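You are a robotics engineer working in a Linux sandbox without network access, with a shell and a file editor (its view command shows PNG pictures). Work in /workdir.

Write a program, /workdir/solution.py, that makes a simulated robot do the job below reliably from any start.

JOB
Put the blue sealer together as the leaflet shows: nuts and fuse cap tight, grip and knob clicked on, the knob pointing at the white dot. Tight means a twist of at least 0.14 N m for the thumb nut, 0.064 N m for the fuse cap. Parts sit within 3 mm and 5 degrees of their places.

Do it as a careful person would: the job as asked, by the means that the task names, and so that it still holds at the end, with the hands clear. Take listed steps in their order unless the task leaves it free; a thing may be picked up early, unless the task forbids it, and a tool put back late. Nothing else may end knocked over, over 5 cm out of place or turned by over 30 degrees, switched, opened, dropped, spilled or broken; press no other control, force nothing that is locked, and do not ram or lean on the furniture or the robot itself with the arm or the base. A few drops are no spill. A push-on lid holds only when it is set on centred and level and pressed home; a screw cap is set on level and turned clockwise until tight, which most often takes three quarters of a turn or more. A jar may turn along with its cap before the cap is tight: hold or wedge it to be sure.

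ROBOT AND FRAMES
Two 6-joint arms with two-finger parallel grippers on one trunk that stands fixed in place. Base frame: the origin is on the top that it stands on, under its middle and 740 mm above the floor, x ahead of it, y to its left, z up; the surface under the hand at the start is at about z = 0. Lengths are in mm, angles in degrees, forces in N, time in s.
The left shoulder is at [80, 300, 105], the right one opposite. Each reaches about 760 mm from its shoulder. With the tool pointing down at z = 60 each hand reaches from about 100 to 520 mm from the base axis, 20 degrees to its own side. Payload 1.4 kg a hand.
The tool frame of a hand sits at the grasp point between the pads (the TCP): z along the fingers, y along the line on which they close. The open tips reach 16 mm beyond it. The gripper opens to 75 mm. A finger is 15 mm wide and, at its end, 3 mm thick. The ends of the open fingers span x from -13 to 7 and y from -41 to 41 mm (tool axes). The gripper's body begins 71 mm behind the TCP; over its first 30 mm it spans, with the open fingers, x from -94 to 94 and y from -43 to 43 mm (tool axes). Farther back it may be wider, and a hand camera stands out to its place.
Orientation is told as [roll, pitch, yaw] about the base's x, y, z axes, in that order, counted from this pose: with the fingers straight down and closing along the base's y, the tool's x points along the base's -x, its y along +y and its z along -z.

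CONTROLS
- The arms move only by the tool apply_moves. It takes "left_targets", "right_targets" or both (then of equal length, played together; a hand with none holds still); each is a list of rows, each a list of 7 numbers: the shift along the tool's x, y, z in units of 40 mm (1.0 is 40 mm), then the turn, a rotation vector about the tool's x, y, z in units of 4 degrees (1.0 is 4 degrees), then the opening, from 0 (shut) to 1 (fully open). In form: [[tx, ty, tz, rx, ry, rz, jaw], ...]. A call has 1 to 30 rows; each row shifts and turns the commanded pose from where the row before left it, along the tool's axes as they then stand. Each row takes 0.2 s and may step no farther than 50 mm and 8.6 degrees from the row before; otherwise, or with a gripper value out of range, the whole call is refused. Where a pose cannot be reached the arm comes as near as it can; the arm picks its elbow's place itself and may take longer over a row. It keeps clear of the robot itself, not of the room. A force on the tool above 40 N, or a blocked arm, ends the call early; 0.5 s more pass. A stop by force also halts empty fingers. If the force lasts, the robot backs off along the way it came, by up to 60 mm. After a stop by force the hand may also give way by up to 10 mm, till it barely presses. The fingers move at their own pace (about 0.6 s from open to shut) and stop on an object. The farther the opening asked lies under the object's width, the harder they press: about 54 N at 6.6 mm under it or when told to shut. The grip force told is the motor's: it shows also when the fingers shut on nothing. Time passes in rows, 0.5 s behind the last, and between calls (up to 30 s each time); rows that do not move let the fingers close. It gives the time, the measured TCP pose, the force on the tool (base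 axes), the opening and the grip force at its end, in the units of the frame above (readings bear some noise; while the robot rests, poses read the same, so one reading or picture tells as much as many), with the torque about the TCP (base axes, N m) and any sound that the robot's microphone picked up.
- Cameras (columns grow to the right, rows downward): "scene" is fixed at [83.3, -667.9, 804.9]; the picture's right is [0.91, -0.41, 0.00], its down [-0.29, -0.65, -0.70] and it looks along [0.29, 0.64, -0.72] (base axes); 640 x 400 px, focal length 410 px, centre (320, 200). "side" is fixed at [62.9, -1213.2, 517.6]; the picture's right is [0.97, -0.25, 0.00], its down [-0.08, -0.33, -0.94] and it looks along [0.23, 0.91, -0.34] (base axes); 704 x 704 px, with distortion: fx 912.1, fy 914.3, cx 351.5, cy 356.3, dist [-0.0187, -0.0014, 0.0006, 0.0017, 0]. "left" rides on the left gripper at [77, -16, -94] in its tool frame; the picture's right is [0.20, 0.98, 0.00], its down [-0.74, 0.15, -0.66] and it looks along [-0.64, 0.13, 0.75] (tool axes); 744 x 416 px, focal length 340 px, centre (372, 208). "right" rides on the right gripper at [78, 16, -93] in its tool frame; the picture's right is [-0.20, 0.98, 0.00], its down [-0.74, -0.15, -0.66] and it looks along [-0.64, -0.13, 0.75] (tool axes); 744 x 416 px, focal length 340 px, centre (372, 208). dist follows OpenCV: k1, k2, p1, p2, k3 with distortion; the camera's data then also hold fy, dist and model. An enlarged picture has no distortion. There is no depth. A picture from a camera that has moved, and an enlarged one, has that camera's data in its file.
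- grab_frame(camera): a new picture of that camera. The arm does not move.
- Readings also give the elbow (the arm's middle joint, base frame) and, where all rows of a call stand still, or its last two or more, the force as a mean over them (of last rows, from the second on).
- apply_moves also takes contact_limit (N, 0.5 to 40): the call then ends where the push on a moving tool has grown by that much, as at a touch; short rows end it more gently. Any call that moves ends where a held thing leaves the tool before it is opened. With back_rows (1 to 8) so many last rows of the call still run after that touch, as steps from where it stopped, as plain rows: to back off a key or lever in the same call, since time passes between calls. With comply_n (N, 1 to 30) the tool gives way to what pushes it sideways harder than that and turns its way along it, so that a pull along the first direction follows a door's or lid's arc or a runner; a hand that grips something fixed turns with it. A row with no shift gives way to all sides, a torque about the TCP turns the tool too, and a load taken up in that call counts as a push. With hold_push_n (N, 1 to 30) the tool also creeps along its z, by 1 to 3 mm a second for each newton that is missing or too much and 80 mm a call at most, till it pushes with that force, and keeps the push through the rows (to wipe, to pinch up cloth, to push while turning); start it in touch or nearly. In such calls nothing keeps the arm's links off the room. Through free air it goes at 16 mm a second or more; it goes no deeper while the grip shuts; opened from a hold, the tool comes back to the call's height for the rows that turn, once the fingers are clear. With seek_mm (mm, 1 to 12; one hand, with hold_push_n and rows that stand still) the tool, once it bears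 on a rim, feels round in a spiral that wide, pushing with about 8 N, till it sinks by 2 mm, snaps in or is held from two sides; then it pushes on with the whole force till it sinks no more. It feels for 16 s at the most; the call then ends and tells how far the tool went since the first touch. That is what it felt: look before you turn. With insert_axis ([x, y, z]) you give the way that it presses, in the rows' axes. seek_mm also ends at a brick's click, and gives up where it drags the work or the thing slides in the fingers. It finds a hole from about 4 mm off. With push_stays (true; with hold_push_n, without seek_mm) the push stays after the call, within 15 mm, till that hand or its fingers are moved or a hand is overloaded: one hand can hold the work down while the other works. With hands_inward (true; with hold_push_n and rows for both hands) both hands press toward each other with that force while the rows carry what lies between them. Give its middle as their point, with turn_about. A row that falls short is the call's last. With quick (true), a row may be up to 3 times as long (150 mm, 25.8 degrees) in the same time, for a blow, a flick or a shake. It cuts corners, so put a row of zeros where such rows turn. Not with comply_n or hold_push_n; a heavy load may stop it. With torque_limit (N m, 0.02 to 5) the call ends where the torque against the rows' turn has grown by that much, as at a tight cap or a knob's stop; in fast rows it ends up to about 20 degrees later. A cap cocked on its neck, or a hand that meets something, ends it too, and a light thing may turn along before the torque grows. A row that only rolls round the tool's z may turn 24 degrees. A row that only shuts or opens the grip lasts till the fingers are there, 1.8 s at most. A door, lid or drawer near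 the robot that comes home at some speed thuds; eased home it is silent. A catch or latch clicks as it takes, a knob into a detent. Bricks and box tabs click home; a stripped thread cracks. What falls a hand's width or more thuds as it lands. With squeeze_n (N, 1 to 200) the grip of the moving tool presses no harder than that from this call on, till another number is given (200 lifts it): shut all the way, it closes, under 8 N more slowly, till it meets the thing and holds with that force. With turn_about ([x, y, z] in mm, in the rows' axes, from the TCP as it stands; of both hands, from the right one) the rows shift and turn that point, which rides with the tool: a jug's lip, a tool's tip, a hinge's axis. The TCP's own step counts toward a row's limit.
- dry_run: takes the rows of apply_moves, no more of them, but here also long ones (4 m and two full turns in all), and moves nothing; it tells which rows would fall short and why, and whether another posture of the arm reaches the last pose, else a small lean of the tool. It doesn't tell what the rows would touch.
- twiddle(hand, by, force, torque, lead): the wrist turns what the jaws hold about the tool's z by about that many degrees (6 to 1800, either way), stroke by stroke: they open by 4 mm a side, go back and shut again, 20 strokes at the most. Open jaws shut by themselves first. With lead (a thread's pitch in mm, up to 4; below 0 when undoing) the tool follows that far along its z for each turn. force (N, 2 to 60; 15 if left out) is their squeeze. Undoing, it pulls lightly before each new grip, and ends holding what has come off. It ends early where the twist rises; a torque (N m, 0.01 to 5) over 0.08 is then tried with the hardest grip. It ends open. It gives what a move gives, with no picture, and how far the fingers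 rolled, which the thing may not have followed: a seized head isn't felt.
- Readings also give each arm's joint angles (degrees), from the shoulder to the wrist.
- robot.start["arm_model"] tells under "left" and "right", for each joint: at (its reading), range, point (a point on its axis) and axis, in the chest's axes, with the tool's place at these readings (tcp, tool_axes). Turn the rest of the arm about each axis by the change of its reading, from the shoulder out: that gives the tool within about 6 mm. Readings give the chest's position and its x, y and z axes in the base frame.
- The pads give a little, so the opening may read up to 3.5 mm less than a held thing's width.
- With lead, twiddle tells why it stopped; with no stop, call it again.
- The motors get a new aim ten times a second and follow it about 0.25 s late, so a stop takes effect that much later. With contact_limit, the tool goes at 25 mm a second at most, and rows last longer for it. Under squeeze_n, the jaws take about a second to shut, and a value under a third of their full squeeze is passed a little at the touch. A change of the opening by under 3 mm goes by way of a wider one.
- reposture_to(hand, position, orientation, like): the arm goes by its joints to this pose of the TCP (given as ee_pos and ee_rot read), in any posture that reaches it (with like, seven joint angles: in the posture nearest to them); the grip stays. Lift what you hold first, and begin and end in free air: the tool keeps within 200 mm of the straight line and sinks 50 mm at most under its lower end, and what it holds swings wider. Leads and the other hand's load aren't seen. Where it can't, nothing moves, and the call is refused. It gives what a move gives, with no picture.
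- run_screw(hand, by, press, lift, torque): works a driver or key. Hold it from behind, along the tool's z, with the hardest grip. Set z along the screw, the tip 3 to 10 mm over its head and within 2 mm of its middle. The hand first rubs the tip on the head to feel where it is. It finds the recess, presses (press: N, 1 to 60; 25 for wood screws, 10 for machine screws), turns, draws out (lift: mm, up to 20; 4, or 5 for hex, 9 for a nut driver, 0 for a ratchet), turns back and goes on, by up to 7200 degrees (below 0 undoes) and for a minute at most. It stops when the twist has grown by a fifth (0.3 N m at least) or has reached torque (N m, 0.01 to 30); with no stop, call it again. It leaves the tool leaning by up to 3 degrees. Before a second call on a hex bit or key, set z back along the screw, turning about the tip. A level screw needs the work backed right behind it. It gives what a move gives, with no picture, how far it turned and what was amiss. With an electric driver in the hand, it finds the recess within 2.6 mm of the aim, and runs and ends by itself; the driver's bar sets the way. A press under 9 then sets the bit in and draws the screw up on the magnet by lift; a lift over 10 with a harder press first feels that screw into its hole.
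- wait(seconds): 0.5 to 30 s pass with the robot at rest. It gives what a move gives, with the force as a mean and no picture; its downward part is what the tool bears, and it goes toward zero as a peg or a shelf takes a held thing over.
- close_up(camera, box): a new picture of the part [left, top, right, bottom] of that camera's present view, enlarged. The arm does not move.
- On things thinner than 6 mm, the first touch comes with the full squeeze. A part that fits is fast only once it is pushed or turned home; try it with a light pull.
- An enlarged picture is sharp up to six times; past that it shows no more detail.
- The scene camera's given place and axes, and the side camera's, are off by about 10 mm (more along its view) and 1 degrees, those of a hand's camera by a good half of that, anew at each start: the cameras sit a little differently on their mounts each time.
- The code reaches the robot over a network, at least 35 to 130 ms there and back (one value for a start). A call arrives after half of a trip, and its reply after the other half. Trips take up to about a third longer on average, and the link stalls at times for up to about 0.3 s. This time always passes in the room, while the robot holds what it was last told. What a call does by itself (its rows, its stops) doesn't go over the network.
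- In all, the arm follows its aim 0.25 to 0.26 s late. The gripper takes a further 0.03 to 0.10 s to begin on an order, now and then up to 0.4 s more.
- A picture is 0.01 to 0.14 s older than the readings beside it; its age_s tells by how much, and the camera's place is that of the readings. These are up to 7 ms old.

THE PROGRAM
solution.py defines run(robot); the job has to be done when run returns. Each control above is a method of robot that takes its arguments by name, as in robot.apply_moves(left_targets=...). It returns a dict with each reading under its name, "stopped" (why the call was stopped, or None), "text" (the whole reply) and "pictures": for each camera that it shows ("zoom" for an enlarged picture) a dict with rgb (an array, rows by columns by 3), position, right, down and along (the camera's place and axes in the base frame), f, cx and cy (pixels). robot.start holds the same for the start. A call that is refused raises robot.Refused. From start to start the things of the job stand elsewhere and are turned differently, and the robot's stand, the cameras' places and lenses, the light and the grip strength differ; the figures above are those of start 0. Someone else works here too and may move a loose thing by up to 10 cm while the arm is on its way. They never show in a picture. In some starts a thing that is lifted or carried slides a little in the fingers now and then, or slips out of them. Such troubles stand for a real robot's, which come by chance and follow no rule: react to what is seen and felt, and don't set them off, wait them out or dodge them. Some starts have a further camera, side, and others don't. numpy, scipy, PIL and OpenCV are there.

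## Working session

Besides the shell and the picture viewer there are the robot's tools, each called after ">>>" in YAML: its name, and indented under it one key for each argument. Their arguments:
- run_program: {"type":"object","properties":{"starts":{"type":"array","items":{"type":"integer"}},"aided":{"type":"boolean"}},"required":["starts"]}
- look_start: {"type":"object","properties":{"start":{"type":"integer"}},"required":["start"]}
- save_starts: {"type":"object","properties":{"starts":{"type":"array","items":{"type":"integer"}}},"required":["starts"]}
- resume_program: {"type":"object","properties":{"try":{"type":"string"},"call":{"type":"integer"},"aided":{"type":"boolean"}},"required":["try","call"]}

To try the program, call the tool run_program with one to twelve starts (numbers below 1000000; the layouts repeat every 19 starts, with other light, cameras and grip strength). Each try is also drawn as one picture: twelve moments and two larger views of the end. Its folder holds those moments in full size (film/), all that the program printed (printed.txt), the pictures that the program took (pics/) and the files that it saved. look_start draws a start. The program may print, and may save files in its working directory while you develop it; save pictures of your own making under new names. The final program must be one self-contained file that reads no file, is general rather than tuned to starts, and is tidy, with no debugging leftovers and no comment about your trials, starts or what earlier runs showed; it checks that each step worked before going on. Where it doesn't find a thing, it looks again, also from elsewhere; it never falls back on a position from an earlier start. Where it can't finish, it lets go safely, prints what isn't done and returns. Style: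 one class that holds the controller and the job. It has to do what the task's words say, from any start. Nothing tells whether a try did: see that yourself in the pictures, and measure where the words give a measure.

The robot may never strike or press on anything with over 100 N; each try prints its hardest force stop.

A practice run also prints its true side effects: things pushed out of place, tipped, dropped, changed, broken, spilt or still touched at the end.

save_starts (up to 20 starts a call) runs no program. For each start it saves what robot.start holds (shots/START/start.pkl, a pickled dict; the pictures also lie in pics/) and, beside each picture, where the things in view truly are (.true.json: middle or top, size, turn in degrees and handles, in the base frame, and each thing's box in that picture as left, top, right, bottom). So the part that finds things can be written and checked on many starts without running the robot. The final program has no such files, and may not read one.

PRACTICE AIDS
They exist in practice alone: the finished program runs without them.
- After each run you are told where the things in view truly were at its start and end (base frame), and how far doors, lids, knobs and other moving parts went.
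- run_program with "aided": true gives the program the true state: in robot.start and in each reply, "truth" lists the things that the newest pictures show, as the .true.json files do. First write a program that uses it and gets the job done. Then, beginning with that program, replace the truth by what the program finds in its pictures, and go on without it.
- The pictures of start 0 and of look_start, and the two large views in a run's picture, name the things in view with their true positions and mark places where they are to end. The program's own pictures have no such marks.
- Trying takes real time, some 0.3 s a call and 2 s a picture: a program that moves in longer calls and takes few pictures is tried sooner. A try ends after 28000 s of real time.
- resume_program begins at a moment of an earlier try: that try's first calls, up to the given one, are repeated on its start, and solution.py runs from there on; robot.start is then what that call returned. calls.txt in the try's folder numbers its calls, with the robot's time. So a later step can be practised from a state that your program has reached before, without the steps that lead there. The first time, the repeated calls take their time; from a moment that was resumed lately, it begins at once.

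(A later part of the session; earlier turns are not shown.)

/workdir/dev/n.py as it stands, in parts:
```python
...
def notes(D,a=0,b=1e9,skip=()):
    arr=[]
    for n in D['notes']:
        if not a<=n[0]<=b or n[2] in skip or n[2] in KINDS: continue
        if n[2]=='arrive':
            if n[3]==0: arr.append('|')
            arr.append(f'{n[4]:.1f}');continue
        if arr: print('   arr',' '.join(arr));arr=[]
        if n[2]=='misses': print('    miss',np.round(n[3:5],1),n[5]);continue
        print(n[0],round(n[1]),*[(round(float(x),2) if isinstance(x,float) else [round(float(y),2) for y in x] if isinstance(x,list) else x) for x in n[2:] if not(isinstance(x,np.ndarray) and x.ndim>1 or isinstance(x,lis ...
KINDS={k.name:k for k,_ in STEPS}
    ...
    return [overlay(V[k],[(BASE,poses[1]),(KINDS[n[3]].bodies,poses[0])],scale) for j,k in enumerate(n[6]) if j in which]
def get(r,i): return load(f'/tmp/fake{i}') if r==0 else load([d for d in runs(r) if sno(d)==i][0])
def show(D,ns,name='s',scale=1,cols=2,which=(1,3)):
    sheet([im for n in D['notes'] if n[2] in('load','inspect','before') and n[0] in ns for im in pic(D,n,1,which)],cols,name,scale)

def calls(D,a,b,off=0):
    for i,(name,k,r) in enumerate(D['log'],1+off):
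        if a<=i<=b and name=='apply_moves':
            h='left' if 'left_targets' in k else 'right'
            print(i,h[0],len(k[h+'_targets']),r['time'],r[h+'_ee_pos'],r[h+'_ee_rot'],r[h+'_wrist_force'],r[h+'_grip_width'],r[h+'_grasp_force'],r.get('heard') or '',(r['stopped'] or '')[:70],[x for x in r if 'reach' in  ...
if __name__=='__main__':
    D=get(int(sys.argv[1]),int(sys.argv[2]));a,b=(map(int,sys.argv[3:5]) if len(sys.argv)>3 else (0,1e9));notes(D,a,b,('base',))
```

>>> run_program:
  starts: [0,2,3,5,9,16,8,10,12,13,15,17]
  aided: true

```text
start 0: the program ran to its end; ended at 1077 s after 830 calls; force stops 0; side effects: none; picture: runs/021_start0/film.png
truly, at the start (base frame, mm): sealer base middle [333.0, 37.0, 45.0], turned -91.0 degrees; insulating bar middle [208.0, 308.0, 7.0], turned -57.0 degrees; heating element middle [378.0, 318.0, 18.0], turned -91.0 degrees; strip cover middle [542.0, 327.0, 8.0], turned -136.0 degrees; clamp strip middle [582.0, -291.0, 4.0], turned -111.0 degrees; clamp strip middle [474.0, -270.0, 4.0], turned 87.0 degrees; fuse middle [314.0, 379.0, 24.0], turned 89.0 degrees; pressure arm middle [117.0, 42.0, 23.0], turned -91.0 degrees; hinge pin middle [204.0, 144.0, 7.0], turned 135.0 degrees; thumb nut middle [259.0, -174.0, 9.0], turned -91.0 degrees; thumb nut middle [176.0, -105.0, 9.0], turned 105.0 degrees; thumb nut middle [450.0, -107.0, 9.0], turned 159.0 degrees; thumb nut middle [422.0, -195.0, 9.0], turned -112.0 degrees; fuse cap middle [232.0, -365.0, 11.0], turned -101.0 degrees; timer knob middle [421.0, -273.0, 9.0], turned -80.0 degrees; palm grip middle [245.0, -238.0, 13.0], turned 89.0 degrees
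truly, at the end (base frame, mm): sealer base middle [333.0, 37.0, 45.0], turned -91.0 degrees; insulating bar middle [208.0, 308.0, 7.0], turned -57.0 degrees; heating element middle [378.0, 318.0, 18.0], turned -91.0 degrees; strip cover middle [357.0, 58.0, 58.0], turned 89.0 degrees; clamp strip middle [582.0, -291.0, 4.0], turned -111.0 degrees; clamp strip middle [474.0, -270.0, 4.0], turned 87.0 degrees; fuse middle [296.0, 116.0, 66.0], turned 56.0 degrees; pressure arm middle [357.0, 45.0, 90.0], turned -92.0 degrees; hinge pin middle [185.0, -43.0, 7.0], turned 36.0 degrees; thumb nut middle [259.0, -174.0, 9.0], turned -91.0 degrees; thumb nut middle [176.0, -105.0, 9.0], turned 105.0 degrees; thumb nut middle [450.0, -107.0, 9.0], turned 159.0 degrees; thumb nut middle [422.0, -195.0, 9.0], turned -112.0 degrees; fuse cap middle [297.0, 116.0, 77.0], turned 112.0 degrees; timer knob middle [294.0, 3.0, 59.0], turned -92.0 degrees; palm grip middle [361.0, 166.0, 116.0], turned 11.0 degrees
== strip cover True 72 9
== fuse True 124 6
== timer knob True 175 6
Setback: the fuse cap does not go in
== fuse cap None 481 28
== pressure arm True 524 8
Setback: the left arm was stopped: out of reach
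== hinge pin None 813 49
Setback: the palm grip was not caught
Setback: the base was not made out
== palm grip True 1076 40
sim 1076 cpu 148 real 1689 {'apply_moves': 1017, 'close_up': 223, 'grab_frame': 252} calls 830

start 2: the program ran to its end; ended at 823 s after 647 calls; force stops 0; side effects: none; picture: runs/021_start2/film.png
truly, at the start (base frame, mm): sealer base middle [370.0, 42.0, 45.0], turned -97.0 degrees; insulating bar middle [119.0, 36.0, 7.0], turned 68.0 degrees; heating element middle [396.0, 312.0, 18.0], turned -94.0 degrees; strip cover middle [559.0, 311.0, 8.0], turned -13.0 degrees; clamp strip middle [407.0, -263.0, 4.0], turned -91.0 degrees; clamp strip middle [522.0, -276.0, 4.0], turned -21.0 degrees; fuse middle [336.0, 377.0, 24.0], turned 86.0 degrees; pressure arm middle [236.0, 53.0, 23.0], turned -91.0 degrees; hinge pin middle [534.0, 222.0, 8.0], turned -98.0 degrees; thumb nut middle [160.0, -88.0, 9.0], turned 57.0 degrees; thumb nut middle [311.0, -198.0, 9.0], turned -15.0 degrees; thumb nut middle [420.0, -151.0, 9.0], turned -134.0 degrees; thumb nut middle [244.0, -132.0, 9.0], turned 107.0 degrees; fuse cap middle [309.0, -264.0, 11.0], turned 58.0 degrees; timer knob middle [325.0, -317.0, 9.0], turned 101.0 degrees; palm grip middle [252.0, -275.0, 13.0], turned 87.0 degrees
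truly, at the end (base frame, mm): sealer base middle [370.0, 42.0, 45.0], turned -97.0 degrees; insulating bar middle [119.0, 36.0, 7.0], turned 68.0 degrees; heating element middle [396.0, 312.0, 18.0], turned -94.0 degrees; strip cover middle [397.0, 60.0, 58.0], turned -98.0 degrees; clamp strip middle [407.0, -263.0, 4.0], turned -91.0 degrees; clamp strip middle [522.0, -276.0, 4.0], turned -21.0 degrees; pressure arm middle [395.0, 46.0, 90.0], turned -98.0 degrees; hinge pin middle [370.0, -84.0, 78.0], turned -96.0 degrees; thumb nut middle [311.0, -198.0, 9.0], turned -15.0 degrees; thumb nut middle [420.0, -151.0, 9.0], turned -134.0 degrees; thumb nut middle [244.0, -132.0, 9.0], turned 107.0 degrees; fuse cap middle [343.0, 125.0, 77.0], turned 170.0 degrees; timer knob middle [328.0, 13.0, 59.0], turned -99.0 degrees; palm grip middle [411.0, 166.0, 116.0], turned -161.0 degrees; parts board middle [361.0, 315.0, 12.0], turned -94.0 degrees; sealer leaflet middle [585.0, 8.0, 133.0], turned -86.0 degrees
Setback: the strip cover was not caught
Setback: the left arm was stopped: out of reach
== strip cover True 142 20
== fuse True 191 6
== timer knob True 252 6
Setback: the fuse cap does not go in
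== fuse cap None 533 27
== pressure arm True 600 14
Setback: the hinge pin does not sit right
== hinge pin True 703 32
== palm grip True 823 21
sim 823 cpu 126 real 1337 {'apply_moves': 773, 'close_up': 179, 'grab_frame': 203} calls 647

start 3: the program ran to its end; ended at 750 s after 629 calls; force stops 0; side effects: none; picture: runs/021_start3/film.png
truly, at the start (base frame, mm): sealer base middle [412.0, 316.0, 45.0], turned -88.0 degrees; insulating bar middle [118.0, 454.0, 7.0], turned -104.0 degrees; heating element middle [308.0, 614.0, 18.0], turned -89.0 degrees; strip cover middle [446.0, 581.0, 8.0], turned 91.0 degrees; clamp strip middle [555.0, 6.0, 4.0], turned 175.0 degrees; clamp strip middle [458.0, 24.0, 4.0], turned -85.0 degrees; fuse middle [241.0, 673.0, 24.0], turned 91.0 degrees; pressure arm middle [265.0, 296.0, 23.0], turned -95.0 degrees; hinge pin middle [533.0, 644.0, 7.0], turned -10.0 degrees; thumb nut middle [124.0, 197.0, 9.0], turned -95.0 degrees; thumb nut middle [388.0, 20.0, 9.0], turned 76.0 degrees; thumb nut middle [302.0, 121.0, 9.0], turned 101.0 degrees; thumb nut middle [294.0, 33.0, 9.0], turned 70.0 degrees; fuse cap middle [187.0, 14.0, 11.0], turned -59.0 degrees; timer knob middle [333.0, -18.0, 9.0], turned 7.0 degrees; palm grip middle [98.0, 102.0, 13.0], turned -27.0 degrees
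truly, at the end (base frame, mm): sealer base middle [412.0, 316.0, 45.0], turned -88.0 degrees; insulating bar middle [118.0, 454.0, 7.0], turned -104.0 degrees; heating element middle [308.0, 614.0, 18.0], turned -89.0 degrees; strip cover middle [435.0, 338.0, 58.0], turned 92.0 degrees; clamp strip middle [555.0, 6.0, 4.0], turned 175.0 degrees; clamp strip middle [458.0, 24.0, 4.0], turned -85.0 degrees; fuse middle [372.0, 392.0, 66.0], turned 63.0 degrees; pressure arm middle [436.0, 324.0, 90.0], turned -89.0 degrees; hinge pin middle [356.0, 136.0, 7.0], turned -144.0 degrees; thumb nut middle [124.0, 197.0, 9.0], turned -95.0 degrees; thumb nut middle [388.0, 20.0, 9.0], turned 76.0 degrees; thumb nut middle [302.0, 121.0, 9.0], turned 101.0 degrees; thumb nut middle [294.0, 33.0, 9.0], turned 70.0 degrees; fuse cap middle [372.0, 393.0, 77.0], turned 18.0 degrees; timer knob middle [375.0, 280.0, 59.0], turned -90.0 degrees; palm grip middle [434.0, 445.0, 116.0], turned 66.0 degrees
== strip cover True 59 9
== fuse True 111 6
== timer knob True 191 9
== fuse cap True 325 8
== pressure arm True 384 7
Setback: the hinge pin does not go in
== hinge pin None 666 55
== palm grip True 750 6
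sim 750 cpu 101 real 1329 {'apply_moves': 760, 'close_up': 190, 'grab_frame': 228} calls 629

start 5: the program ran to its end; ended at 546 s after 445 calls; force stops 0; side effects: none; picture: runs/021_start5/film.png
truly, at the start (base frame, mm): sealer base middle [409.0, 231.0, 45.0], turned -90.0 degrees; insulating bar middle [60.0, 463.0, 7.0], turned -107.0 degrees; heating element middle [392.0, 503.0, 18.0], turned -93.0 degrees; strip cover middle [574.0, 512.0, 8.0], turned 54.0 degrees; clamp strip middle [403.0, -23.0, 4.0], turned -89.0 degrees; clamp strip middle [553.0, -106.0, 4.0], turned 29.0 degrees; pressure arm middle [220.0, 190.0, 23.0], turned -91.0 degrees; hinge pin middle [143.0, 248.0, 7.0], turned 125.0 degrees; thumb nut middle [284.0, 72.0, 9.0], turned 107.0 degrees; thumb nut middle [293.0, -29.0, 9.0], turned 70.0 degrees; thumb nut middle [327.0, 49.0, 9.0], turned -178.0 degrees; thumb nut middle [267.0, 122.0, 9.0], turned -127.0 degrees; fuse cap middle [173.0, -74.0, 11.0], turned 77.0 degrees; timer knob middle [381.0, -129.0, 9.0], turned -2.0 degrees; palm grip middle [228.0, -15.0, 13.0], turned -63.0 degrees; black divider middle [393.0, -267.0, 20.0], turned -90.0 degrees
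truly, at the end (base frame, mm): sealer base middle [409.0, 231.0, 45.0], turned -90.0 degrees; insulating bar middle [60.0, 463.0, 7.0], turned -107.0 degrees; heating element middle [392.0, 503.0, 18.0], turned -93.0 degrees; strip cover middle [433.0, 251.0, 58.0], turned -90.0 degrees; clamp strip middle [403.0, -23.0, 4.0], turned -89.0 degrees; clamp strip middle [553.0, -106.0, 4.0], turned 29.0 degrees; pressure arm middle [433.0, 238.0, 90.0], turned -90.0 degrees; hinge pin middle [426.0, 106.0, 78.0], turned -89.0 degrees; thumb nut middle [284.0, 72.0, 9.0], turned 107.0 degrees; thumb nut middle [293.0, -29.0, 9.0], turned 70.0 degrees; thumb nut middle [327.0, 49.0, 9.0], turned -178.0 degrees; thumb nut middle [267.0, 122.0, 9.0], turned -127.0 degrees; fuse cap middle [371.0, 309.0, 77.0], turned 155.0 degrees; timer knob middle [372.0, 196.0, 59.0], turned -92.0 degrees; palm grip middle [433.0, 359.0, 116.0], turned 12.0 degrees; sealer leaflet middle [605.0, 185.0, 133.0], turned -92.0 degrees
== strip cover True 76 12
== fuse True 130 5
== timer knob True 191 6
== fuse cap True 317 8
== pressure arm True 365 8
== hinge pin True 470 16
== palm grip True 546 6
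sim 546 cpu 61 real 921 {'apply_moves': 543, 'close_up': 138, 'grab_frame': 142} calls 445

start 9: the program ran to its end; ended at 812 s after 435 calls; force stops 0; side effects: none; picture: runs/021_start9/film.png
truly, at the start (base frame, mm): sealer base middle [357.0, 343.0, 45.0], turned -87.0 degrees; insulating bar middle [72.0, 513.0, 7.0], turned 66.0 degrees; heating element middle [334.0, 613.0, 18.0], turned -87.0 degrees; strip cover middle [445.0, 580.0, 8.0], turned -73.0 degrees; clamp strip middle [440.0, 79.0, 4.0], turned -62.0 degrees; clamp strip middle [593.0, 27.0, 4.0], turned -83.0 degrees; fuse middle [265.0, 670.0, 24.0], turned 93.0 degrees; pressure arm middle [189.0, 299.0, 23.0], turned 73.0 degrees; hinge pin middle [484.0, 519.0, 7.0], turned 176.0 degrees; thumb nut middle [278.0, 159.0, 9.0], turned 79.0 degrees; thumb nut middle [312.0, 24.0, 9.0], turned 93.0 degrees; thumb nut middle [319.0, 152.0, 9.0], turned 62.0 degrees; thumb nut middle [360.0, 108.0, 9.0], turned 148.0 degrees; fuse cap middle [130.0, 77.0, 11.0], turned -97.0 degrees; timer knob middle [355.0, 58.0, 9.0], turned 98.0 degrees; palm grip middle [249.0, 78.0, 13.0], turned 95.0 degrees
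truly, at the end (base frame, mm): sealer base middle [357.0, 343.0, 45.0], turned -87.0 degrees; insulating bar middle [72.0, 513.0, 7.0], turned 66.0 degrees; heating element middle [334.0, 613.0, 18.0], turned -87.0 degrees; strip cover middle [380.0, 364.0, 58.0], turned 93.0 degrees; clamp strip middle [404.0, 365.0, 56.0], turned 93.0 degrees; clamp strip middle [156.0, 448.0, 4.0], turned 76.0 degrees; fuse middle [265.0, 670.0, 24.0], turned 93.0 degrees; pressure arm middle [300.0, -278.0, 18.0], turned -170.0 degrees; hinge pin middle [488.0, 525.0, 7.0], turned 171.0 degrees; thumb nut middle [405.0, 366.0, 69.0], turned 71.0 degrees; thumb nut middle [312.0, 24.0, 9.0], turned 93.0 degrees; thumb nut middle [319.0, 152.0, 9.0], turned 62.0 degrees; thumb nut middle [360.0, 108.0, 9.0], turned 148.0 degrees; fuse cap middle [130.0, 77.0, 11.0], turned -97.0 degrees; timer knob middle [355.0, 58.0, 9.0], turned 98.0 degrees; palm grip middle [249.0, 78.0, 13.0], turned 95.0 degrees
== strip cover True 276 16
Setback: the clamp strip is not where it was
== clamp strip True 371 16
Setback: the left arm was stopped: out of reach
Setback: the left arm was stopped: out of reach
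Setback: the left arm was stopped: out of reach
== clamp strip False 461 13
Setback: the left arm was stopped: out of reach
== thumb nut True 644 13
Setback: there is no place for the pressure arm
Setback: there is no place for the pressure arm
Setback: there is no place for the pressure arm
== pressure arm False 731 21
Setback: there is no place for the pressure arm
Setback: the hinge pin was not caught
Setback: there is no place for the pressure arm
Setback: there is no place for the pressure arm
== hinge pin False 789 16
Setback: there is no place for the pressure arm
Setback: the peg was not made out
Setback: the left arm was stopped: out of reach
Setback: there is no place for the pressure arm
== palm grip False 806 2
Setback: there is no place for the pressure arm
sim 812 cpu 169 real 1185 {'apply_moves': 756, 'grab_frame': 111, 'close_up': 71} calls 435

start 16: the program ran to its end; ended at 763 s after 598 calls; force stops 0; side effects: none; picture: runs/021_start16/film.png
truly, at the start (base frame, mm): sealer base middle [414.0, 314.0, 45.0], turned -90.0 degrees; insulating bar middle [156.0, 517.0, 7.0], turned -51.0 degrees; heating element middle [363.0, 607.0, 18.0], turned -75.0 degrees; strip cover middle [461.0, 566.0, 8.0], turned -91.0 degrees; clamp strip middle [393.0, 75.0, 4.0], turned 79.0 degrees; clamp strip middle [477.0, 84.0, 4.0], turned -84.0 degrees; pressure arm middle [154.0, 250.0, 23.0], turned -93.0 degrees; hinge pin middle [219.0, 651.0, 7.0], turned 171.0 degrees; thumb nut middle [249.0, 226.0, 9.0], turned 101.0 degrees; thumb nut middle [211.0, 133.0, 9.0], turned 119.0 degrees; thumb nut middle [272.0, 146.0, 9.0], turned 85.0 degrees; thumb nut middle [318.0, 152.0, 9.0], turned -114.0 degrees; fuse cap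 middle [322.0, 60.0, 11.0], turned -146.0 degrees; timer knob middle [317.0, 5.0, 9.0], turned 42.0 degrees; palm grip middle [223.0, 31.0, 13.0], turned 46.0 degrees; black divider middle [393.0, -167.0, 20.0], turned -90.0 degrees
truly, at the end (base frame, mm): sealer base middle [414.0, 314.0, 45.0], turned -90.0 degrees; insulating bar middle [156.0, 517.0, 7.0], turned -51.0 degrees; heating element middle [363.0, 607.0, 18.0], turned -75.0 degrees; strip cover middle [437.0, 335.0, 58.0], turned -90.0 degrees; clamp strip middle [393.0, 75.0, 4.0], turned 79.0 degrees; clamp strip middle [477.0, 84.0, 4.0], turned -84.0 degrees; pressure arm middle [439.0, 321.0, 90.0], turned -90.0 degrees; hinge pin middle [430.0, 189.0, 78.0], turned -90.0 degrees; thumb nut middle [249.0, 226.0, 9.0], turned 101.0 degrees; thumb nut middle [211.0, 133.0, 9.0], turned 119.0 degrees; thumb nut middle [272.0, 146.0, 9.0], turned 85.0 degrees; thumb nut middle [318.0, 152.0, 9.0], turned -114.0 degrees; fuse cap middle [375.0, 392.0, 77.0], turned -105.0 degrees; timer knob middle [376.0, 279.0, 59.0], turned -89.0 degrees; palm grip middle [439.0, 442.0, 116.0], turned 120.0 degrees; sealer leaflet middle [614.0, 325.0, 133.0], turned -90.0 degrees
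== strip cover True 94 31
== fuse True 182 12
Setback: the base was not made out
== timer knob True 278 9
== fuse cap True 428 13
Setback: the left arm was stopped: out of reach
Setback: the left arm was stopped: out of reach
== pressure arm True 578 31
== hinge pin True 698 29
== palm grip True 763 9
sim 763 cpu 134 real 1247 {'apply_moves': 718, 'close_up': 152, 'grab_frame': 182} calls 598

start 8: the program ran to its end; ended at 680 s after 418 calls; force stops 0; side effects: none; picture: runs/021_start8/film.png
truly, at the start (base frame, mm): sealer base middle [404.0, 235.0, 45.0], turned -93.0 degrees; insulating bar middle [150.0, 476.0, 7.0], turned 59.0 degrees; heating element middle [405.0, 511.0, 18.0], turned -89.0 degrees; strip cover middle [524.0, 559.0, 8.0], turned 116.0 degrees; clamp strip middle [168.0, 113.0, 4.0], turned 74.0 degrees; clamp strip middle [560.0, -91.0, 4.0], turned -131.0 degrees; fuse middle [339.0, 570.0, 24.0], turned 91.0 degrees; pressure arm middle [244.0, 340.0, 23.0], turned 97.0 degrees; hinge pin middle [325.0, 450.0, 16.0], turned 2.0 degrees; thumb nut middle [289.0, 136.0, 9.0], turned -133.0 degrees; thumb nut middle [348.0, -85.0, 9.0], turned 83.0 degrees; thumb nut middle [278.0, -1.0, 9.0], turned 155.0 degrees; thumb nut middle [434.0, -37.0, 9.0], turned -32.0 degrees; fuse cap middle [304.0, -119.0, 11.0], turned -163.0 degrees; timer knob middle [400.0, -132.0, 9.0], turned 110.0 degrees; palm grip middle [165.0, -15.0, 13.0], turned -175.0 degrees
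truly, at the end (base frame, mm): sealer base middle [404.0, 235.0, 45.0], turned -93.0 degrees; insulating bar middle [429.0, 253.0, 57.0], turned 87.0 degrees; heating element middle [233.0, 19.0, 4.0], turned -101.0 degrees; strip cover middle [312.0, 75.0, 8.0], turned 94.0 degrees; clamp strip middle [168.0, 113.0, 4.0], turned 74.0 degrees; clamp strip middle [560.0, -91.0, 4.0], turned -131.0 degrees; fuse middle [339.0, 570.0, 24.0], turned 91.0 degrees; pressure arm middle [207.0, 337.0, 14.0], turned 97.0 degrees; hinge pin middle [341.0, 453.0, 15.0], turned -159.0 degrees; thumb nut middle [449.0, 177.0, 60.0], turned -73.0 degrees; thumb nut middle [348.0, -85.0, 9.0], turned 83.0 degrees; thumb nut middle [424.0, 162.0, 80.0], turned -116.0 degrees; thumb nut middle [434.0, -37.0, 9.0], turned -32.0 degrees; fuse cap middle [304.0, -119.0, 11.0], turned -163.0 degrees; timer knob middle [400.0, -132.0, 9.0], turned 110.0 degrees; palm grip middle [165.0, -15.0, 13.0], turned -175.0 degrees
Setback: the insulating bar slipped out of the left hand
== insulating bar True 114 15
Setback: the heating element slipped out of the left hand
Setback: the heating element was not caught
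Setback: the heating element was not caught
== heating element False 324 55
Setback: the thumb nut slipped out of the left hand
== thumb nut True 433 18
Setback: the strip cover was not found
== strip cover None 680 55
sim 680 cpu 144 real 992 {'apply_moves': 575, 'close_up': 67, 'grab_frame': 124} calls 418

start 10: the program ran to its end; ended at 1118 s after 610 calls; force stops 0; side effects: none; picture: runs/021_start10/film.png
truly, at the start (base frame, mm): sealer base middle [386.0, 220.0, 45.0], turned -88.0 degrees; insulating bar middle [170.0, 451.0, 7.0], turned -100.0 degrees; heating element middle [372.0, 503.0, 18.0], turned -91.0 degrees; strip cover middle [617.0, 476.0, 8.0], turned 165.0 degrees; clamp strip middle [390.0, -28.0, 4.0], turned -91.0 degrees; clamp strip middle [462.0, -57.0, 4.0], turned -81.0 degrees; fuse middle [308.0, 564.0, 24.0], turned 89.0 degrees; pressure arm middle [192.0, 219.0, 23.0], turned -93.0 degrees; hinge pin middle [455.0, 436.0, 7.0], turned 106.0 degrees; thumb nut middle [289.0, 148.0, 9.0], turned -8.0 degrees; thumb nut middle [287.0, 77.0, 9.0], turned -93.0 degrees; thumb nut middle [311.0, 33.0, 9.0], turned 88.0 degrees; thumb nut middle [333.0, -8.0, 9.0], turned 70.0 degrees; fuse cap middle [248.0, -18.0, 11.0], turned 117.0 degrees; timer knob middle [345.0, -72.0, 9.0], turned 168.0 degrees; palm grip middle [112.0, -2.0, 13.0], turned 140.0 degrees
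truly, at the end (base frame, mm): sealer base middle [382.0, 219.0, 45.0], turned -91.0 degrees; insulating bar middle [170.0, 451.0, 7.0], turned -100.0 degrees; heating element middle [372.0, 503.0, 18.0], turned -91.0 degrees; strip cover middle [406.0, 237.0, 58.0], turned 89.0 degrees; clamp strip middle [390.0, -28.0, 4.0], turned -91.0 degrees; clamp strip middle [462.0, -57.0, 4.0], turned -81.0 degrees; fuse middle [308.0, 564.0, 24.0], turned 89.0 degrees; pressure arm middle [406.0, 225.0, 90.0], turned -91.0 degrees; hinge pin middle [234.0, 243.0, 7.0], turned -130.0 degrees; thumb nut middle [288.0, 149.0, 9.0], turned -11.0 degrees; thumb nut middle [258.0, 125.0, 10.0], turned 85.0 degrees; thumb nut middle [405.0, 147.0, 80.0], turned 119.0 degrees; thumb nut middle [333.0, -8.0, 9.0], turned 70.0 degrees; fuse cap middle [345.0, 298.0, 77.0], turned 37.0 degrees; timer knob middle [361.0, -35.0, 13.0], turned 32.0 degrees; palm grip middle [441.0, 436.0, 13.0], turned 25.0 degrees
Setback: the thumb nut slipped out of the left hand
== thumb nut True 109 24
== strip cover True 163 8
Setback: the timer knob slipped out of the left hand
== timer knob None 404 98
Setback: the fuse cap slipped out of the left hand
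Setback: the fuse cap was not caught
== fuse cap True 599 35
== pressure arm True 651 11
Setback: the hinge pin slipped out of the left hand
Setback: the left arm was stopped: out of reach
Setback: the hinge pin was not caught
== hinge pin False 870 60
Setback: the palm grip slipped out of the left hand
Setback: the palm grip slipped out of the left hand
== palm grip None 1102 34
sim 1118 cpu 273 real 1574 {'apply_moves': 922, 'close_up': 135, 'grab_frame': 139} calls 610

start 12: the program ran to its end; ended at 504 s after 318 calls; force stops 0; side effects: none; picture: runs/021_start12/film.png
truly, at the start (base frame, mm): sealer base middle [399.0, 227.0, 45.0], turned -92.0 degrees; insulating bar middle [55.0, 449.0, 7.0], turned -111.0 degrees; heating element middle [362.0, 506.0, 18.0], turned -78.0 degrees; strip cover middle [443.0, 500.0, 8.0], turned -91.0 degrees; clamp strip middle [416.0, -139.0, 4.0], turned -177.0 degrees; clamp strip middle [437.0, -24.0, 4.0], turned 77.0 degrees; fuse middle [286.0, 551.0, 24.0], turned 102.0 degrees; pressure arm middle [152.0, 269.0, 23.0], turned 91.0 degrees; hinge pin middle [190.0, 505.0, 7.0], turned 42.0 degrees; thumb nut middle [253.0, 116.0, 9.0], turned 81.0 degrees; thumb nut middle [201.0, 41.0, 9.0], turned 96.0 degrees; thumb nut middle [372.0, 37.0, 9.0], turned 114.0 degrees; thumb nut middle [277.0, -8.0, 9.0], turned -178.0 degrees; fuse cap middle [240.0, -50.0, 11.0], turned 47.0 degrees; timer knob middle [312.0, -57.0, 9.0], turned -39.0 degrees; palm grip middle [128.0, 20.0, 13.0], turned -77.0 degrees
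truly, at the end (base frame, mm): sealer base middle [399.0, 227.0, 45.0], turned -92.0 degrees; insulating bar middle [55.0, 449.0, 7.0], turned -111.0 degrees; heating element middle [362.0, 506.0, 18.0], turned -78.0 degrees; strip cover middle [423.0, 246.0, 58.0], turned -92.0 degrees; clamp strip middle [377.0, 252.0, 59.0], turned -95.0 degrees; clamp strip middle [448.0, 245.0, 56.0], turned 89.0 degrees; fuse middle [286.0, 551.0, 24.0], turned 102.0 degrees; pressure arm middle [151.0, 269.0, 23.0], turned 91.0 degrees; hinge pin middle [190.0, 505.0, 7.0], turned 42.0 degrees; thumb nut middle [256.0, 296.0, 10.0], turned 127.0 degrees; thumb nut middle [175.0, 119.0, 10.0], turned 40.0 degrees; thumb nut middle [426.0, 338.0, 80.0], turned -127.0 degrees; thumb nut middle [421.0, 154.0, 80.0], turned -149.0 degrees; fuse cap middle [240.0, -50.0, 11.0], turned 47.0 degrees; timer knob middle [312.0, -57.0, 9.0], turned -39.0 degrees; palm grip middle [128.0, 20.0, 13.0], turned -77.0 degrees
Setback: the thumb nut slipped out of the left hand
== thumb nut True 105 23
Setback: the thumb nut slipped out of the left hand
Setback: the thumb nut is not where it was
== thumb nut True 242 35
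Setback: the strip cover slipped out of the left hand
== strip cover True 351 18
Setback: the clamp strip slipped out of the left hand
== clamp strip True 461 22
Setback: the clamp strip slipped out of the left hand
== clamp strip True 503 7
sim 503 cpu 106 real 765 {'apply_moves': 445, 'close_up': 76, 'grab_frame': 74} calls 318

start 13: the program ran to its end; ended at 312 s after 187 calls; force stops 0; side effects: none; picture: runs/021_start13/film.png
truly, at the start (base frame, mm): sealer base middle [361.0, 134.0, 45.0], turned -90.0 degrees; insulating bar middle [481.0, 240.0, 7.0], turned 94.0 degrees; heating element middle [385.0, 399.0, 18.0], turned -91.0 degrees; strip cover middle [542.0, 403.0, 8.0], turned 165.0 degrees; clamp strip middle [404.0, -100.0, 4.0], turned -87.0 degrees; clamp strip middle [526.0, -221.0, 4.0], turned 145.0 degrees; fuse middle [321.0, 460.0, 24.0], turned 89.0 degrees; pressure arm middle [137.0, 48.0, 23.0], turned 85.0 degrees; hinge pin middle [232.0, 362.0, 7.0], turned 35.0 degrees; thumb nut middle [255.0, 41.0, 9.0], turned -176.0 degrees; thumb nut middle [224.0, -3.0, 9.0], turned -140.0 degrees; thumb nut middle [356.0, -46.0, 9.0], turned 90.0 degrees; thumb nut middle [290.0, -97.0, 9.0], turned 62.0 degrees; fuse cap middle [95.0, -155.0, 11.0], turned -24.0 degrees; timer knob middle [473.0, -101.0, 9.0], turned -18.0 degrees; palm grip middle [212.0, -138.0, 13.0], turned -11.0 degrees
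truly, at the end (base frame, mm): sealer base middle [361.0, 134.0, 45.0], turned -90.0 degrees; insulating bar middle [481.0, 240.0, 7.0], turned 94.0 degrees; heating element middle [385.0, 399.0, 18.0], turned -91.0 degrees; strip cover middle [386.0, 154.0, 58.0], turned 90.0 degrees; clamp strip middle [404.0, -100.0, 4.0], turned -87.0 degrees; clamp strip middle [526.0, -221.0, 4.0], turned 145.0 degrees; fuse middle [253.0, 304.0, 3.0], turned 142.0 degrees; pressure arm middle [153.0, -12.0, 14.0], turned 86.0 degrees; hinge pin middle [232.0, 362.0, 7.0], turned 35.0 degrees; thumb nut middle [255.0, 41.0, 9.0], turned -176.0 degrees; thumb nut middle [224.0, -3.0, 9.0], turned -140.0 degrees; thumb nut middle [356.0, -46.0, 9.0], turned 90.0 degrees; thumb nut middle [290.0, -97.0, 9.0], turned 62.0 degrees; fuse cap middle [211.0, -36.0, 10.0], turned -20.0 degrees; timer knob middle [423.0, -48.0, 13.0], turned 6.0 degrees; palm grip middle [212.0, -138.0, 13.0], turned -11.0 degrees
== strip cover True 61 10
Setback: the fuse slipped out of the left hand
Setback: the fuse was not caught
Setback: a pose is out of reach
== fuse False 121 9
Setback: a pose is out of reach
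Setback: the timer knob slipped out of the right hand
Setback: the timer knob is not where it was
Setback: the timer knob is not where it was
== timer knob False 246 45
Setback: the left arm was stopped: out of reach
Setback: the fuse cap slipped out of the left hand
Setback: a pose is out of reach
== fuse cap False 288 3
Setback: a pose is out of reach
Setback: the pressure arm slipped out of the left hand
Setback: a pose is out of reach
Setback: a pose is out of reach
== pressure arm False 312 2
Setback: a pose is out of reach
sim 312 cpu 69 real 441 {'apply_moves': 255, 'close_up': 45, 'grab_frame': 29} calls 187

start 15: the program ran to its end; ended at 781 s after 403 calls; force stops 0; side effects: none; picture: runs/021_start15/film.png
truly, at the start (base frame, mm): sealer base middle [408.0, 214.0, 45.0], turned -88.0 degrees; insulating bar middle [128.0, 473.0, 7.0], turned -93.0 degrees; heating element middle [406.0, 501.0, 18.0], turned -98.0 degrees; strip cover middle [529.0, 553.0, 8.0], turned 51.0 degrees; clamp strip middle [422.0, -31.0, 4.0], turned -94.0 degrees; clamp strip middle [582.0, -61.0, 4.0], turned 68.0 degrees; fuse middle [349.0, 569.0, 24.0], turned 82.0 degrees; pressure arm middle [234.0, 262.0, 23.0], turned -82.0 degrees; hinge pin middle [304.0, 614.0, 7.0], turned -65.0 degrees; thumb nut middle [276.0, 69.0, 9.0], turned 135.0 degrees; thumb nut middle [250.0, 12.0, 9.0], turned 118.0 degrees; thumb nut middle [315.0, 15.0, 9.0], turned 89.0 degrees; thumb nut middle [289.0, -48.0, 9.0], turned 76.0 degrees; fuse cap middle [348.0, -116.0, 11.0], turned 113.0 degrees; timer knob middle [370.0, -64.0, 9.0], turned -112.0 degrees; palm grip middle [210.0, -83.0, 13.0], turned 83.0 degrees
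truly, at the end (base frame, mm): sealer base middle [408.0, 214.0, 45.0], turned -88.0 degrees; insulating bar middle [128.0, 473.0, 7.0], turned -93.0 degrees; heating element middle [405.0, 500.0, 18.0], turned -98.0 degrees; strip cover middle [431.0, 235.0, 58.0], turned -88.0 degrees; clamp strip middle [422.0, -31.0, 4.0], turned -94.0 degrees; clamp strip middle [582.0, -61.0, 4.0], turned 68.0 degrees; fuse middle [385.0, 261.0, 66.0], turned 128.0 degrees; pressure arm middle [495.0, 258.0, 14.0], turned -86.0 degrees; hinge pin middle [304.0, 614.0, 7.0], turned -65.0 degrees; thumb nut middle [276.0, 69.0, 9.0], turned 135.0 degrees; thumb nut middle [250.0, 12.0, 9.0], turned 118.0 degrees; thumb nut middle [315.0, 15.0, 9.0], turned 89.0 degrees; thumb nut middle [289.0, -48.0, 9.0], turned 76.0 degrees; fuse cap middle [367.0, 290.0, 79.0], turned -51.0 degrees; timer knob middle [130.0, -85.0, 13.0], turned 177.0 degrees; palm grip middle [210.0, -83.0, 13.0], turned 83.0 degrees
== strip cover True 72 9
Setback: the fuse slipped out of the left hand
Setback: the fuse was not caught
Setback: the fuse was not caught
== fuse False 239 34
Setback: the timer knob slipped out of the left hand
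Setback: the timer knob was not caught
Setback: the timer knob was not caught
== timer knob False 400 26
Setback: the fuse cap slipped out of the left hand
== fuse cap True 550 29
Setback: the pressure arm slipped out of the left hand
== pressure arm None 781 106
sim 781 cpu 205 real 1129 {'apply_moves': 649, 'close_up': 91, 'grab_frame': 86} calls 403

start 17: the program ran to its end; ended at 939 s after 589 calls; force stops 0; side effects: none; picture: runs/021_start17/film.png
truly, at the start (base frame, mm): sealer base middle [382.0, 138.0, 45.0], turned -81.0 degrees; insulating bar middle [152.0, 390.0, 7.0], turned 8.0 degrees; heating element middle [360.0, 411.0, 18.0], turned -93.0 degrees; strip cover middle [490.0, 433.0, 8.0], turned 54.0 degrees; clamp strip middle [400.0, -133.0, 4.0], turned -88.0 degrees; clamp strip middle [513.0, -167.0, 4.0], turned -171.0 degrees; fuse middle [298.0, 474.0, 24.0], turned 87.0 degrees; pressure arm middle [169.0, 192.0, 23.0], turned 78.0 degrees; hinge pin middle [214.0, 400.0, 21.0], turned 98.0 degrees; thumb nut middle [265.0, 56.0, 9.0], turned 71.0 degrees; thumb nut middle [229.0, -85.0, 9.0], turned -21.0 degrees; thumb nut middle [230.0, -31.0, 9.0], turned -26.0 degrees; thumb nut middle [458.0, -109.0, 9.0], turned -124.0 degrees; fuse cap middle [323.0, -162.0, 11.0], turned -140.0 degrees; timer knob middle [450.0, -227.0, 9.0], turned 3.0 degrees; palm grip middle [212.0, -182.0, 13.0], turned 28.0 degrees
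truly, at the end (base frame, mm): sealer base middle [383.0, 138.0, 45.0], turned -81.0 degrees; insulating bar middle [403.0, 161.0, 57.0], turned 99.0 degrees; heating element middle [404.0, 161.0, 62.0], turned 99.0 degrees; strip cover middle [403.0, 162.0, 58.0], turned -81.0 degrees; clamp strip middle [400.0, -133.0, 4.0], turned -88.0 degrees; clamp strip middle [513.0, -167.0, 4.0], turned -171.0 degrees; fuse middle [298.0, 474.0, 24.0], turned 87.0 degrees; pressure arm middle [406.0, 151.0, 90.0], turned -81.0 degrees; hinge pin middle [247.0, 400.0, 32.0], turned 117.0 degrees; thumb nut middle [319.0, 45.0, 10.0], turned -57.0 degrees; thumb nut middle [229.0, -85.0, 9.0], turned -21.0 degrees; thumb nut middle [417.0, 71.0, 80.0], turned -48.0 degrees; thumb nut middle [458.0, -109.0, 9.0], turned -124.0 degrees; fuse cap middle [323.0, -162.0, 11.0], turned -140.0 degrees; timer knob middle [450.0, -227.0, 9.0], turned 3.0 degrees; palm grip middle [212.0, -182.0, 13.0], turned 28.0 degrees
Setback: the insulating bar slipped out of the left hand
== insulating bar True 169 19
Setback: the heating element slipped out of the left hand
== heating element True 337 34
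Setback: the thumb nut slipped out of the left hand
== thumb nut True 444 21
Setback: the strip cover is not where it was
Setback: the strip cover is not where it was
== strip cover True 536 15
Setback: the pressure arm does not sit right
Setback: the pressure arm does not sit right
Setback: the base was not made out
== pressure arm False 696 28
Setback: the hinge pin was not caught
== hinge pin None 939 77
sim 939 cpu 197 real 1420 {'apply_moves': 807, 'close_up': 170, 'grab_frame': 179} calls 589
```

```bash
cd /workdir/dev; export OMP_NUM_THREADS=1; python - <<'E'
s=open('n.py').read()
s=s.replace("def get(r,i)","""def span(D,name,k=0):
    ends=[0]+[n[0] for n in D['notes'] if n[2]=='done'];names=[n[3] for n in D['notes'] if n[2]=='done']
    i=[j for j,x in enumerate(names) if name in x][k];return ends[i]+1,ends[i+1]
def get(r,i)""")
s=s[:s.index("if __name__")]+'''if __name__=='__main__':
    D=get(int(sys.argv[1]),int(sys.argv[2]));A=sys.argv[3:]
    a,b=(0,1e9) if not A else map(int,A[:2]) if A[0].isdigit() else span(D,A[0],int((A+[0])[1]));notes(D,a,b,('base',))
'''
s=s.replace("if n[2]=='misses': print('    miss',np.round(n[3:5],1),n[5]);continue","if n[2]=='misses': print('    miss',np.round(n[3:5],1),n[5]);continue\n        if n[2]=='table' and n[3] is None: continue")
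open('n.py','w').write(s)
E
python n.py 21 0 cap | cut -c1-150 | head -70
```

```text
161 184 examined fuse cap [0.81] [ 231.1 -368.1   13. ] [-0.  0.  1.]
161 184 plan fuse cap right 1.69 True False 0.94 False
163 187 before fuse cap 0.73 [ 2.4  1.9 -2.6  0.1 -0.2 -1.5] 163
   arr | 2.1 0.4
168 196 table 0.57 -0.69
   arr | 0.8
172 203 gripped fuse cap 17.9 [-0.3  0.8  1.2 -0.3  0.2 -0.1]
180 212 load fuse cap 0.53 [ 0.9 -1.2 -0.5 -0.   0.9  0. ] [0.41, 0.34]
    miss [38.5  5.7] [-4.6 -3.4 38.5 -0.2  1.  -0.4]
   arr | 4.2 4.6 1.8 1.5 0.5
189 222 load fuse cap 0.56 [ 0.  -1.   0.1  0.   0.9 -0. ] [0.4, 0.3]
    miss [18.6  0.2] [-0.2 -0.1 18.6  0.1  0.9 -0.4]
194 224 load fuse cap 0.55 [ 0.1 -0.9 -0.1  0.1  0.4 -0. ] [0.41, 0.13]
    miss [16.5  2.8] [ 2.8  0.3 16.5 -0.2 -0.5  0.3]
200 233 load fuse cap 0.53 [-0.  -0.9  0.   0.  -0.4 -0. ] [0.41, 0.16]
    miss [16.8  2.8] [ 2.7 -0.4 16.8  0.1 -1.5  0.4]
206 243 load fuse cap 0.53 [-0.1 -0.9  0.   0.1  0.2 -0. ] [0.42, 0.2]
    miss [16.7  3.6] [ 3.4 -1.  16.7  0.1 -0.8  0.2]
   arr | 1.7 2.2 1.3 1.9 1.4 1.7
217 255 load fuse cap 0.52 [ 0.  -0.9 -0.1  0.1 -0.2 -0. ] [0.33, 0.3]
    miss [16.9  2.8] [-1.6 -2.4 16.9  0.1 -0.1 -0.3]
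   arr | 1.5 2.5 0.5
224 261 load fuse cap 0.55 [ 0.  -0.8  0.1  0.1  0.2 -0. ] [0.38, 0.32]
    miss [20.4  0.5] [-0.1  0.5 20.4 -0.1  0.2  0.2]
229 264 load fuse cap 0.54 [ 0.1 -0.9 -0.1  0.  -0.2 -0. ] [0.43, 0.15]
    miss [16.5  3. ] [ 3.   0.2 16.5 -0.2 -0.9  0. ]
235 272 load fuse cap 0.53 [-0.1 -0.9  0.1  0.1 -0.1 -0. ] [0.41, 0.14]
    miss [16.7  2.8] [ 2.7 -0.6 16.7 -0.1 -0.9  0.1]
241 282 load fuse cap 0.52 [ 0.  -0.9 -0.   0.   0.1 -0. ] [0.41, 0.18]
    miss [16.6  3.5] [ 3.4 -0.3 16.6 -0.1 -1.1 -0.1]
   arr | 1.8 0.6
248 287 load fuse cap 0.58 [-0.4 -0.6  0.6  0.2  0.8 -0.1] [0.38, 0.32]
    miss [19.2  1.6] [-0.8 -1.4 19.2  0.2  1.1 -0.5]
   arr | 1.0 2.2 2.3 2.3 0.9
257 296 load fuse cap 0.53 [ 0.5 -0.8 -0.6  0.1 -0.5 -0. ] [0.43, 0.32]
    miss [19.3  0.4] [-0.2  0.3 19.3  0.2 -0.6  0.1]
262 299 load fuse cap 0.52 [ 0.1 -0.9 -0.1  0.  -0.6 -0. ] [0.43, 0.14]
    miss [16.4  3.7] [ 3.7 -0.5 16.4 -0.3 -1.7 -0.1]
268 308 load fuse cap 0.51 [-0.1 -0.8  0.1  0.1  0.3 -0. ] [0.43, 0.13]
    miss [16.8  3.3] [ 3.3  0.3 16.8 -0.5 -0.5  0.1]
274 317 load fuse cap 0.54 [ 0.  -0.9 -0.   0.1  0.  -0. ] [0.43, 0.13]
    miss [16.6  3.6] [ 3.6 -0.4 16.6 -0.2 -1.2 -0.1]
275 320 setback Setback('the fuse cap does not go in')
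285 339 examined fuse cap [0.71] [233.5 107.    9.3] [ 0. -0.  1.]
285 339 plan fuse cap left 1.01 True False 1.0 False
287 343 before fuse cap 0.74 [-2.1 -0.1  0.3 -0.1  0.1 -1.8] 287
   arr | 1.3
291 350 table -0.27 -1.41
   arr | 1.6 1.1
296 359 gripped fuse cap 18.1 [-1.3 -0.3 -0.6 -0.1 -0.   0.1]
304 370 load fuse cap 0.46 [ 0.2  0.8 -0.8  0.   0.6  0. ] [0.18, 0.26]
    miss [43.3  2.5] [-2.3 -1.  43.3 -0.4  0.2 -1. ]
   arr | 2.6 0.9
310 374 load fuse cap 0.52 [ 0.1 -0.1 -0.2 -0.  -6.9  0. ] [0.13, 0.36]
    miss [18.8  2.3] [ 2.2 -0.7 18.8  0.4 -6.5 -0.1]
   arr | 1.1 1.7 0.8
317 381 load fuse cap 0.49 [-0.2 -0.  -0.1 -0.1 -1.  -0. ] [0.21, 0.31]
    miss [19.7  2. ] [ 1.7 -1.  19.7 -0.2 -1.3 -0.1]
   arr | 1.1 0.6
323 386 load fuse cap 0.59 [-0.8 -0.2 -0.4 -0.2  6.1 -0. ] [0.17, 0.4]
    miss [21.   0.6] [-0.2 -0.6 21.   0.1  6.2 -0.1]
328 390 load fuse cap 0.44 [ 0.7 -0.1  0.6 -0.1  3.8  0. ] [0.14, 0.22]
    miss [7.5 1.6] [-1.5  0.5  7.5 -0.3  4.5  0.3]
333 393 load fuse cap 0.46 [-0.3  0.1  1.   0.1  2.3 -0. ] [0.12, 0.28]
    miss [1.9 1.1] [-1.   0.2  1.9 -0.1  3.3  0.3]
342 402 inspect fuse cap 0.55 [-0.1 -0.5  2.1 -1.3  1.3  2.3] [0.29, 0.75]
342 402 strokes left 33 [0.1 0.1]
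347 414 inspect fuse cap 0.4 [-0.  -0.1  1.3  1.6  0.2 -0.8] [0.16]
   arr | 2.0 1.0
354 429 stroke 32 0.05 19.0 [ 0.8  0.8 14.6]
```

```bash
cd /workdir/dev; export OMP_NUM_THREADS=1; python - <<'E'
from n import *
D=get(21,0);calls(D,185,207);show(D,[189,194,200],scale=.8)
E
python n.py 21 2 cap | cut -c1-150 | grep -v "load\|arr" | head -24
```

```text
185 r 5 221.5 [291.2, 118.6, 112.8] [1.6, -22.0, 69.9] [0.5, 0.6, 1.5] 17.9 54.1   
190 r 6 224.4 [291.9, 120.7, 110.5] [1.6, -23.9, 70.5] [0.9, 0.6, 3.5] 17.9 54.2   
195 r 4 227.0 [294.1, 119.3, 110.9] [1.6, -24.3, 70.1] [1.2, 2.9, 2.9] 17.9 53.9   
196 r 29 233.4 [293.8, 119.4, 110.4] [1.9, -24.4, 70.3] [-1.1, -0.8, 0.1] 17.9 54.0   
201 r 4 236.2 [293.2, 120.0, 110.2] [1.5, -23.9, 70.3] [-1.1, -3.7, -0.4] 17.9 54.0   
202 r 29 242.7 [294.9, 119.9, 110.1] [1.9, -23.8, 70.1] [-1.4, -1.6, -0.2] 17.9 54.1   
207 r 2 244.8 [292.8, 117.9, 115.7] [2.0, -23.2, 70.1] [-1.1, -0.9, -1.0] 17.9 54.3   
207 259 examined fuse cap [0.84] [ 307.1 -265.8   11.9] [-0.  0.  1.]
207 259 plan fuse cap right 1.79 True False 0.94 False
209 262 before fuse cap 0.72 [ 3.8 -1.5 -3.   0.2  0.1  2. ] 209
213 269 table -0.27 -2.27
217 275 gripped fuse cap 19.0 [ 0.2 -0.1  0.2  0.  -0.1  0. ]
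    miss [36.3  2. ] [-2.  -0.3 36.3  0.2 -2.6 -0.2]
    miss [21.   1.8] [-0.9 -1.5 21.   0.2 -1.6 -0.3]
    miss [21.2  1.5] [ 1.5 -0.1 21.2  0.4 -1.4 -0.2]
    miss [17.9  1.5] [-1.5  0.1 17.9  0.1  3.9  0.2]
    miss [14.5 10.4] [10.4 -0.2 14.5  0.  -1.6  0.1]
    miss [13.5  1.1] [ 0.4 -1.  13.5 -0.3 -1.2  0. ]
    miss [13.   2.1] [ 2.1  0.  13.   0.2 -1.1 -0.1]
    miss [19.6  3.2] [ 0.4 -3.2 19.6  0.2  0.1 -0.2]
    miss [21.  1.] [ 1.  -0.2 21.   0.3 -0.3 -0. ]
    miss [12.8  2.5] [ 2.5  0.3 12.8 -0.3 -0.7  0.1]
    miss [12.7  3.1] [ 3.1  0.4 12.7 -0.2 -1.6  0.1]
    miss [13.1  1.3] [ 1.3 -0.5 13.1 -0.2 -0.8 -0. ]
    miss [13.   1.9] [ 1.8 -0.7 13.   0.3 -0.6 -0. ]
    miss [19.3  2.3] [-1.  -2.  19.3  0.3 -0.1 -0.2]
    miss [20.3  0.9] [ 0.9 -0.3 20.3 -0.   0.2  0.2]
    miss [12.5  3.3] [ 3.3  0.4 12.5 -0.1 -0.4 -0.1]
    miss [12.5  3.7] [ 3.7  0.4 12.5  0.1 -1.8 -0. ]
    miss [12.9  2.7] [ 2.7 -0.5 12.9  0.1 -1.1 -0. ]
    miss [12.4  4.1] [ 4.1 -0.1 12.4 -0.1 -1.3 -0. ]
```

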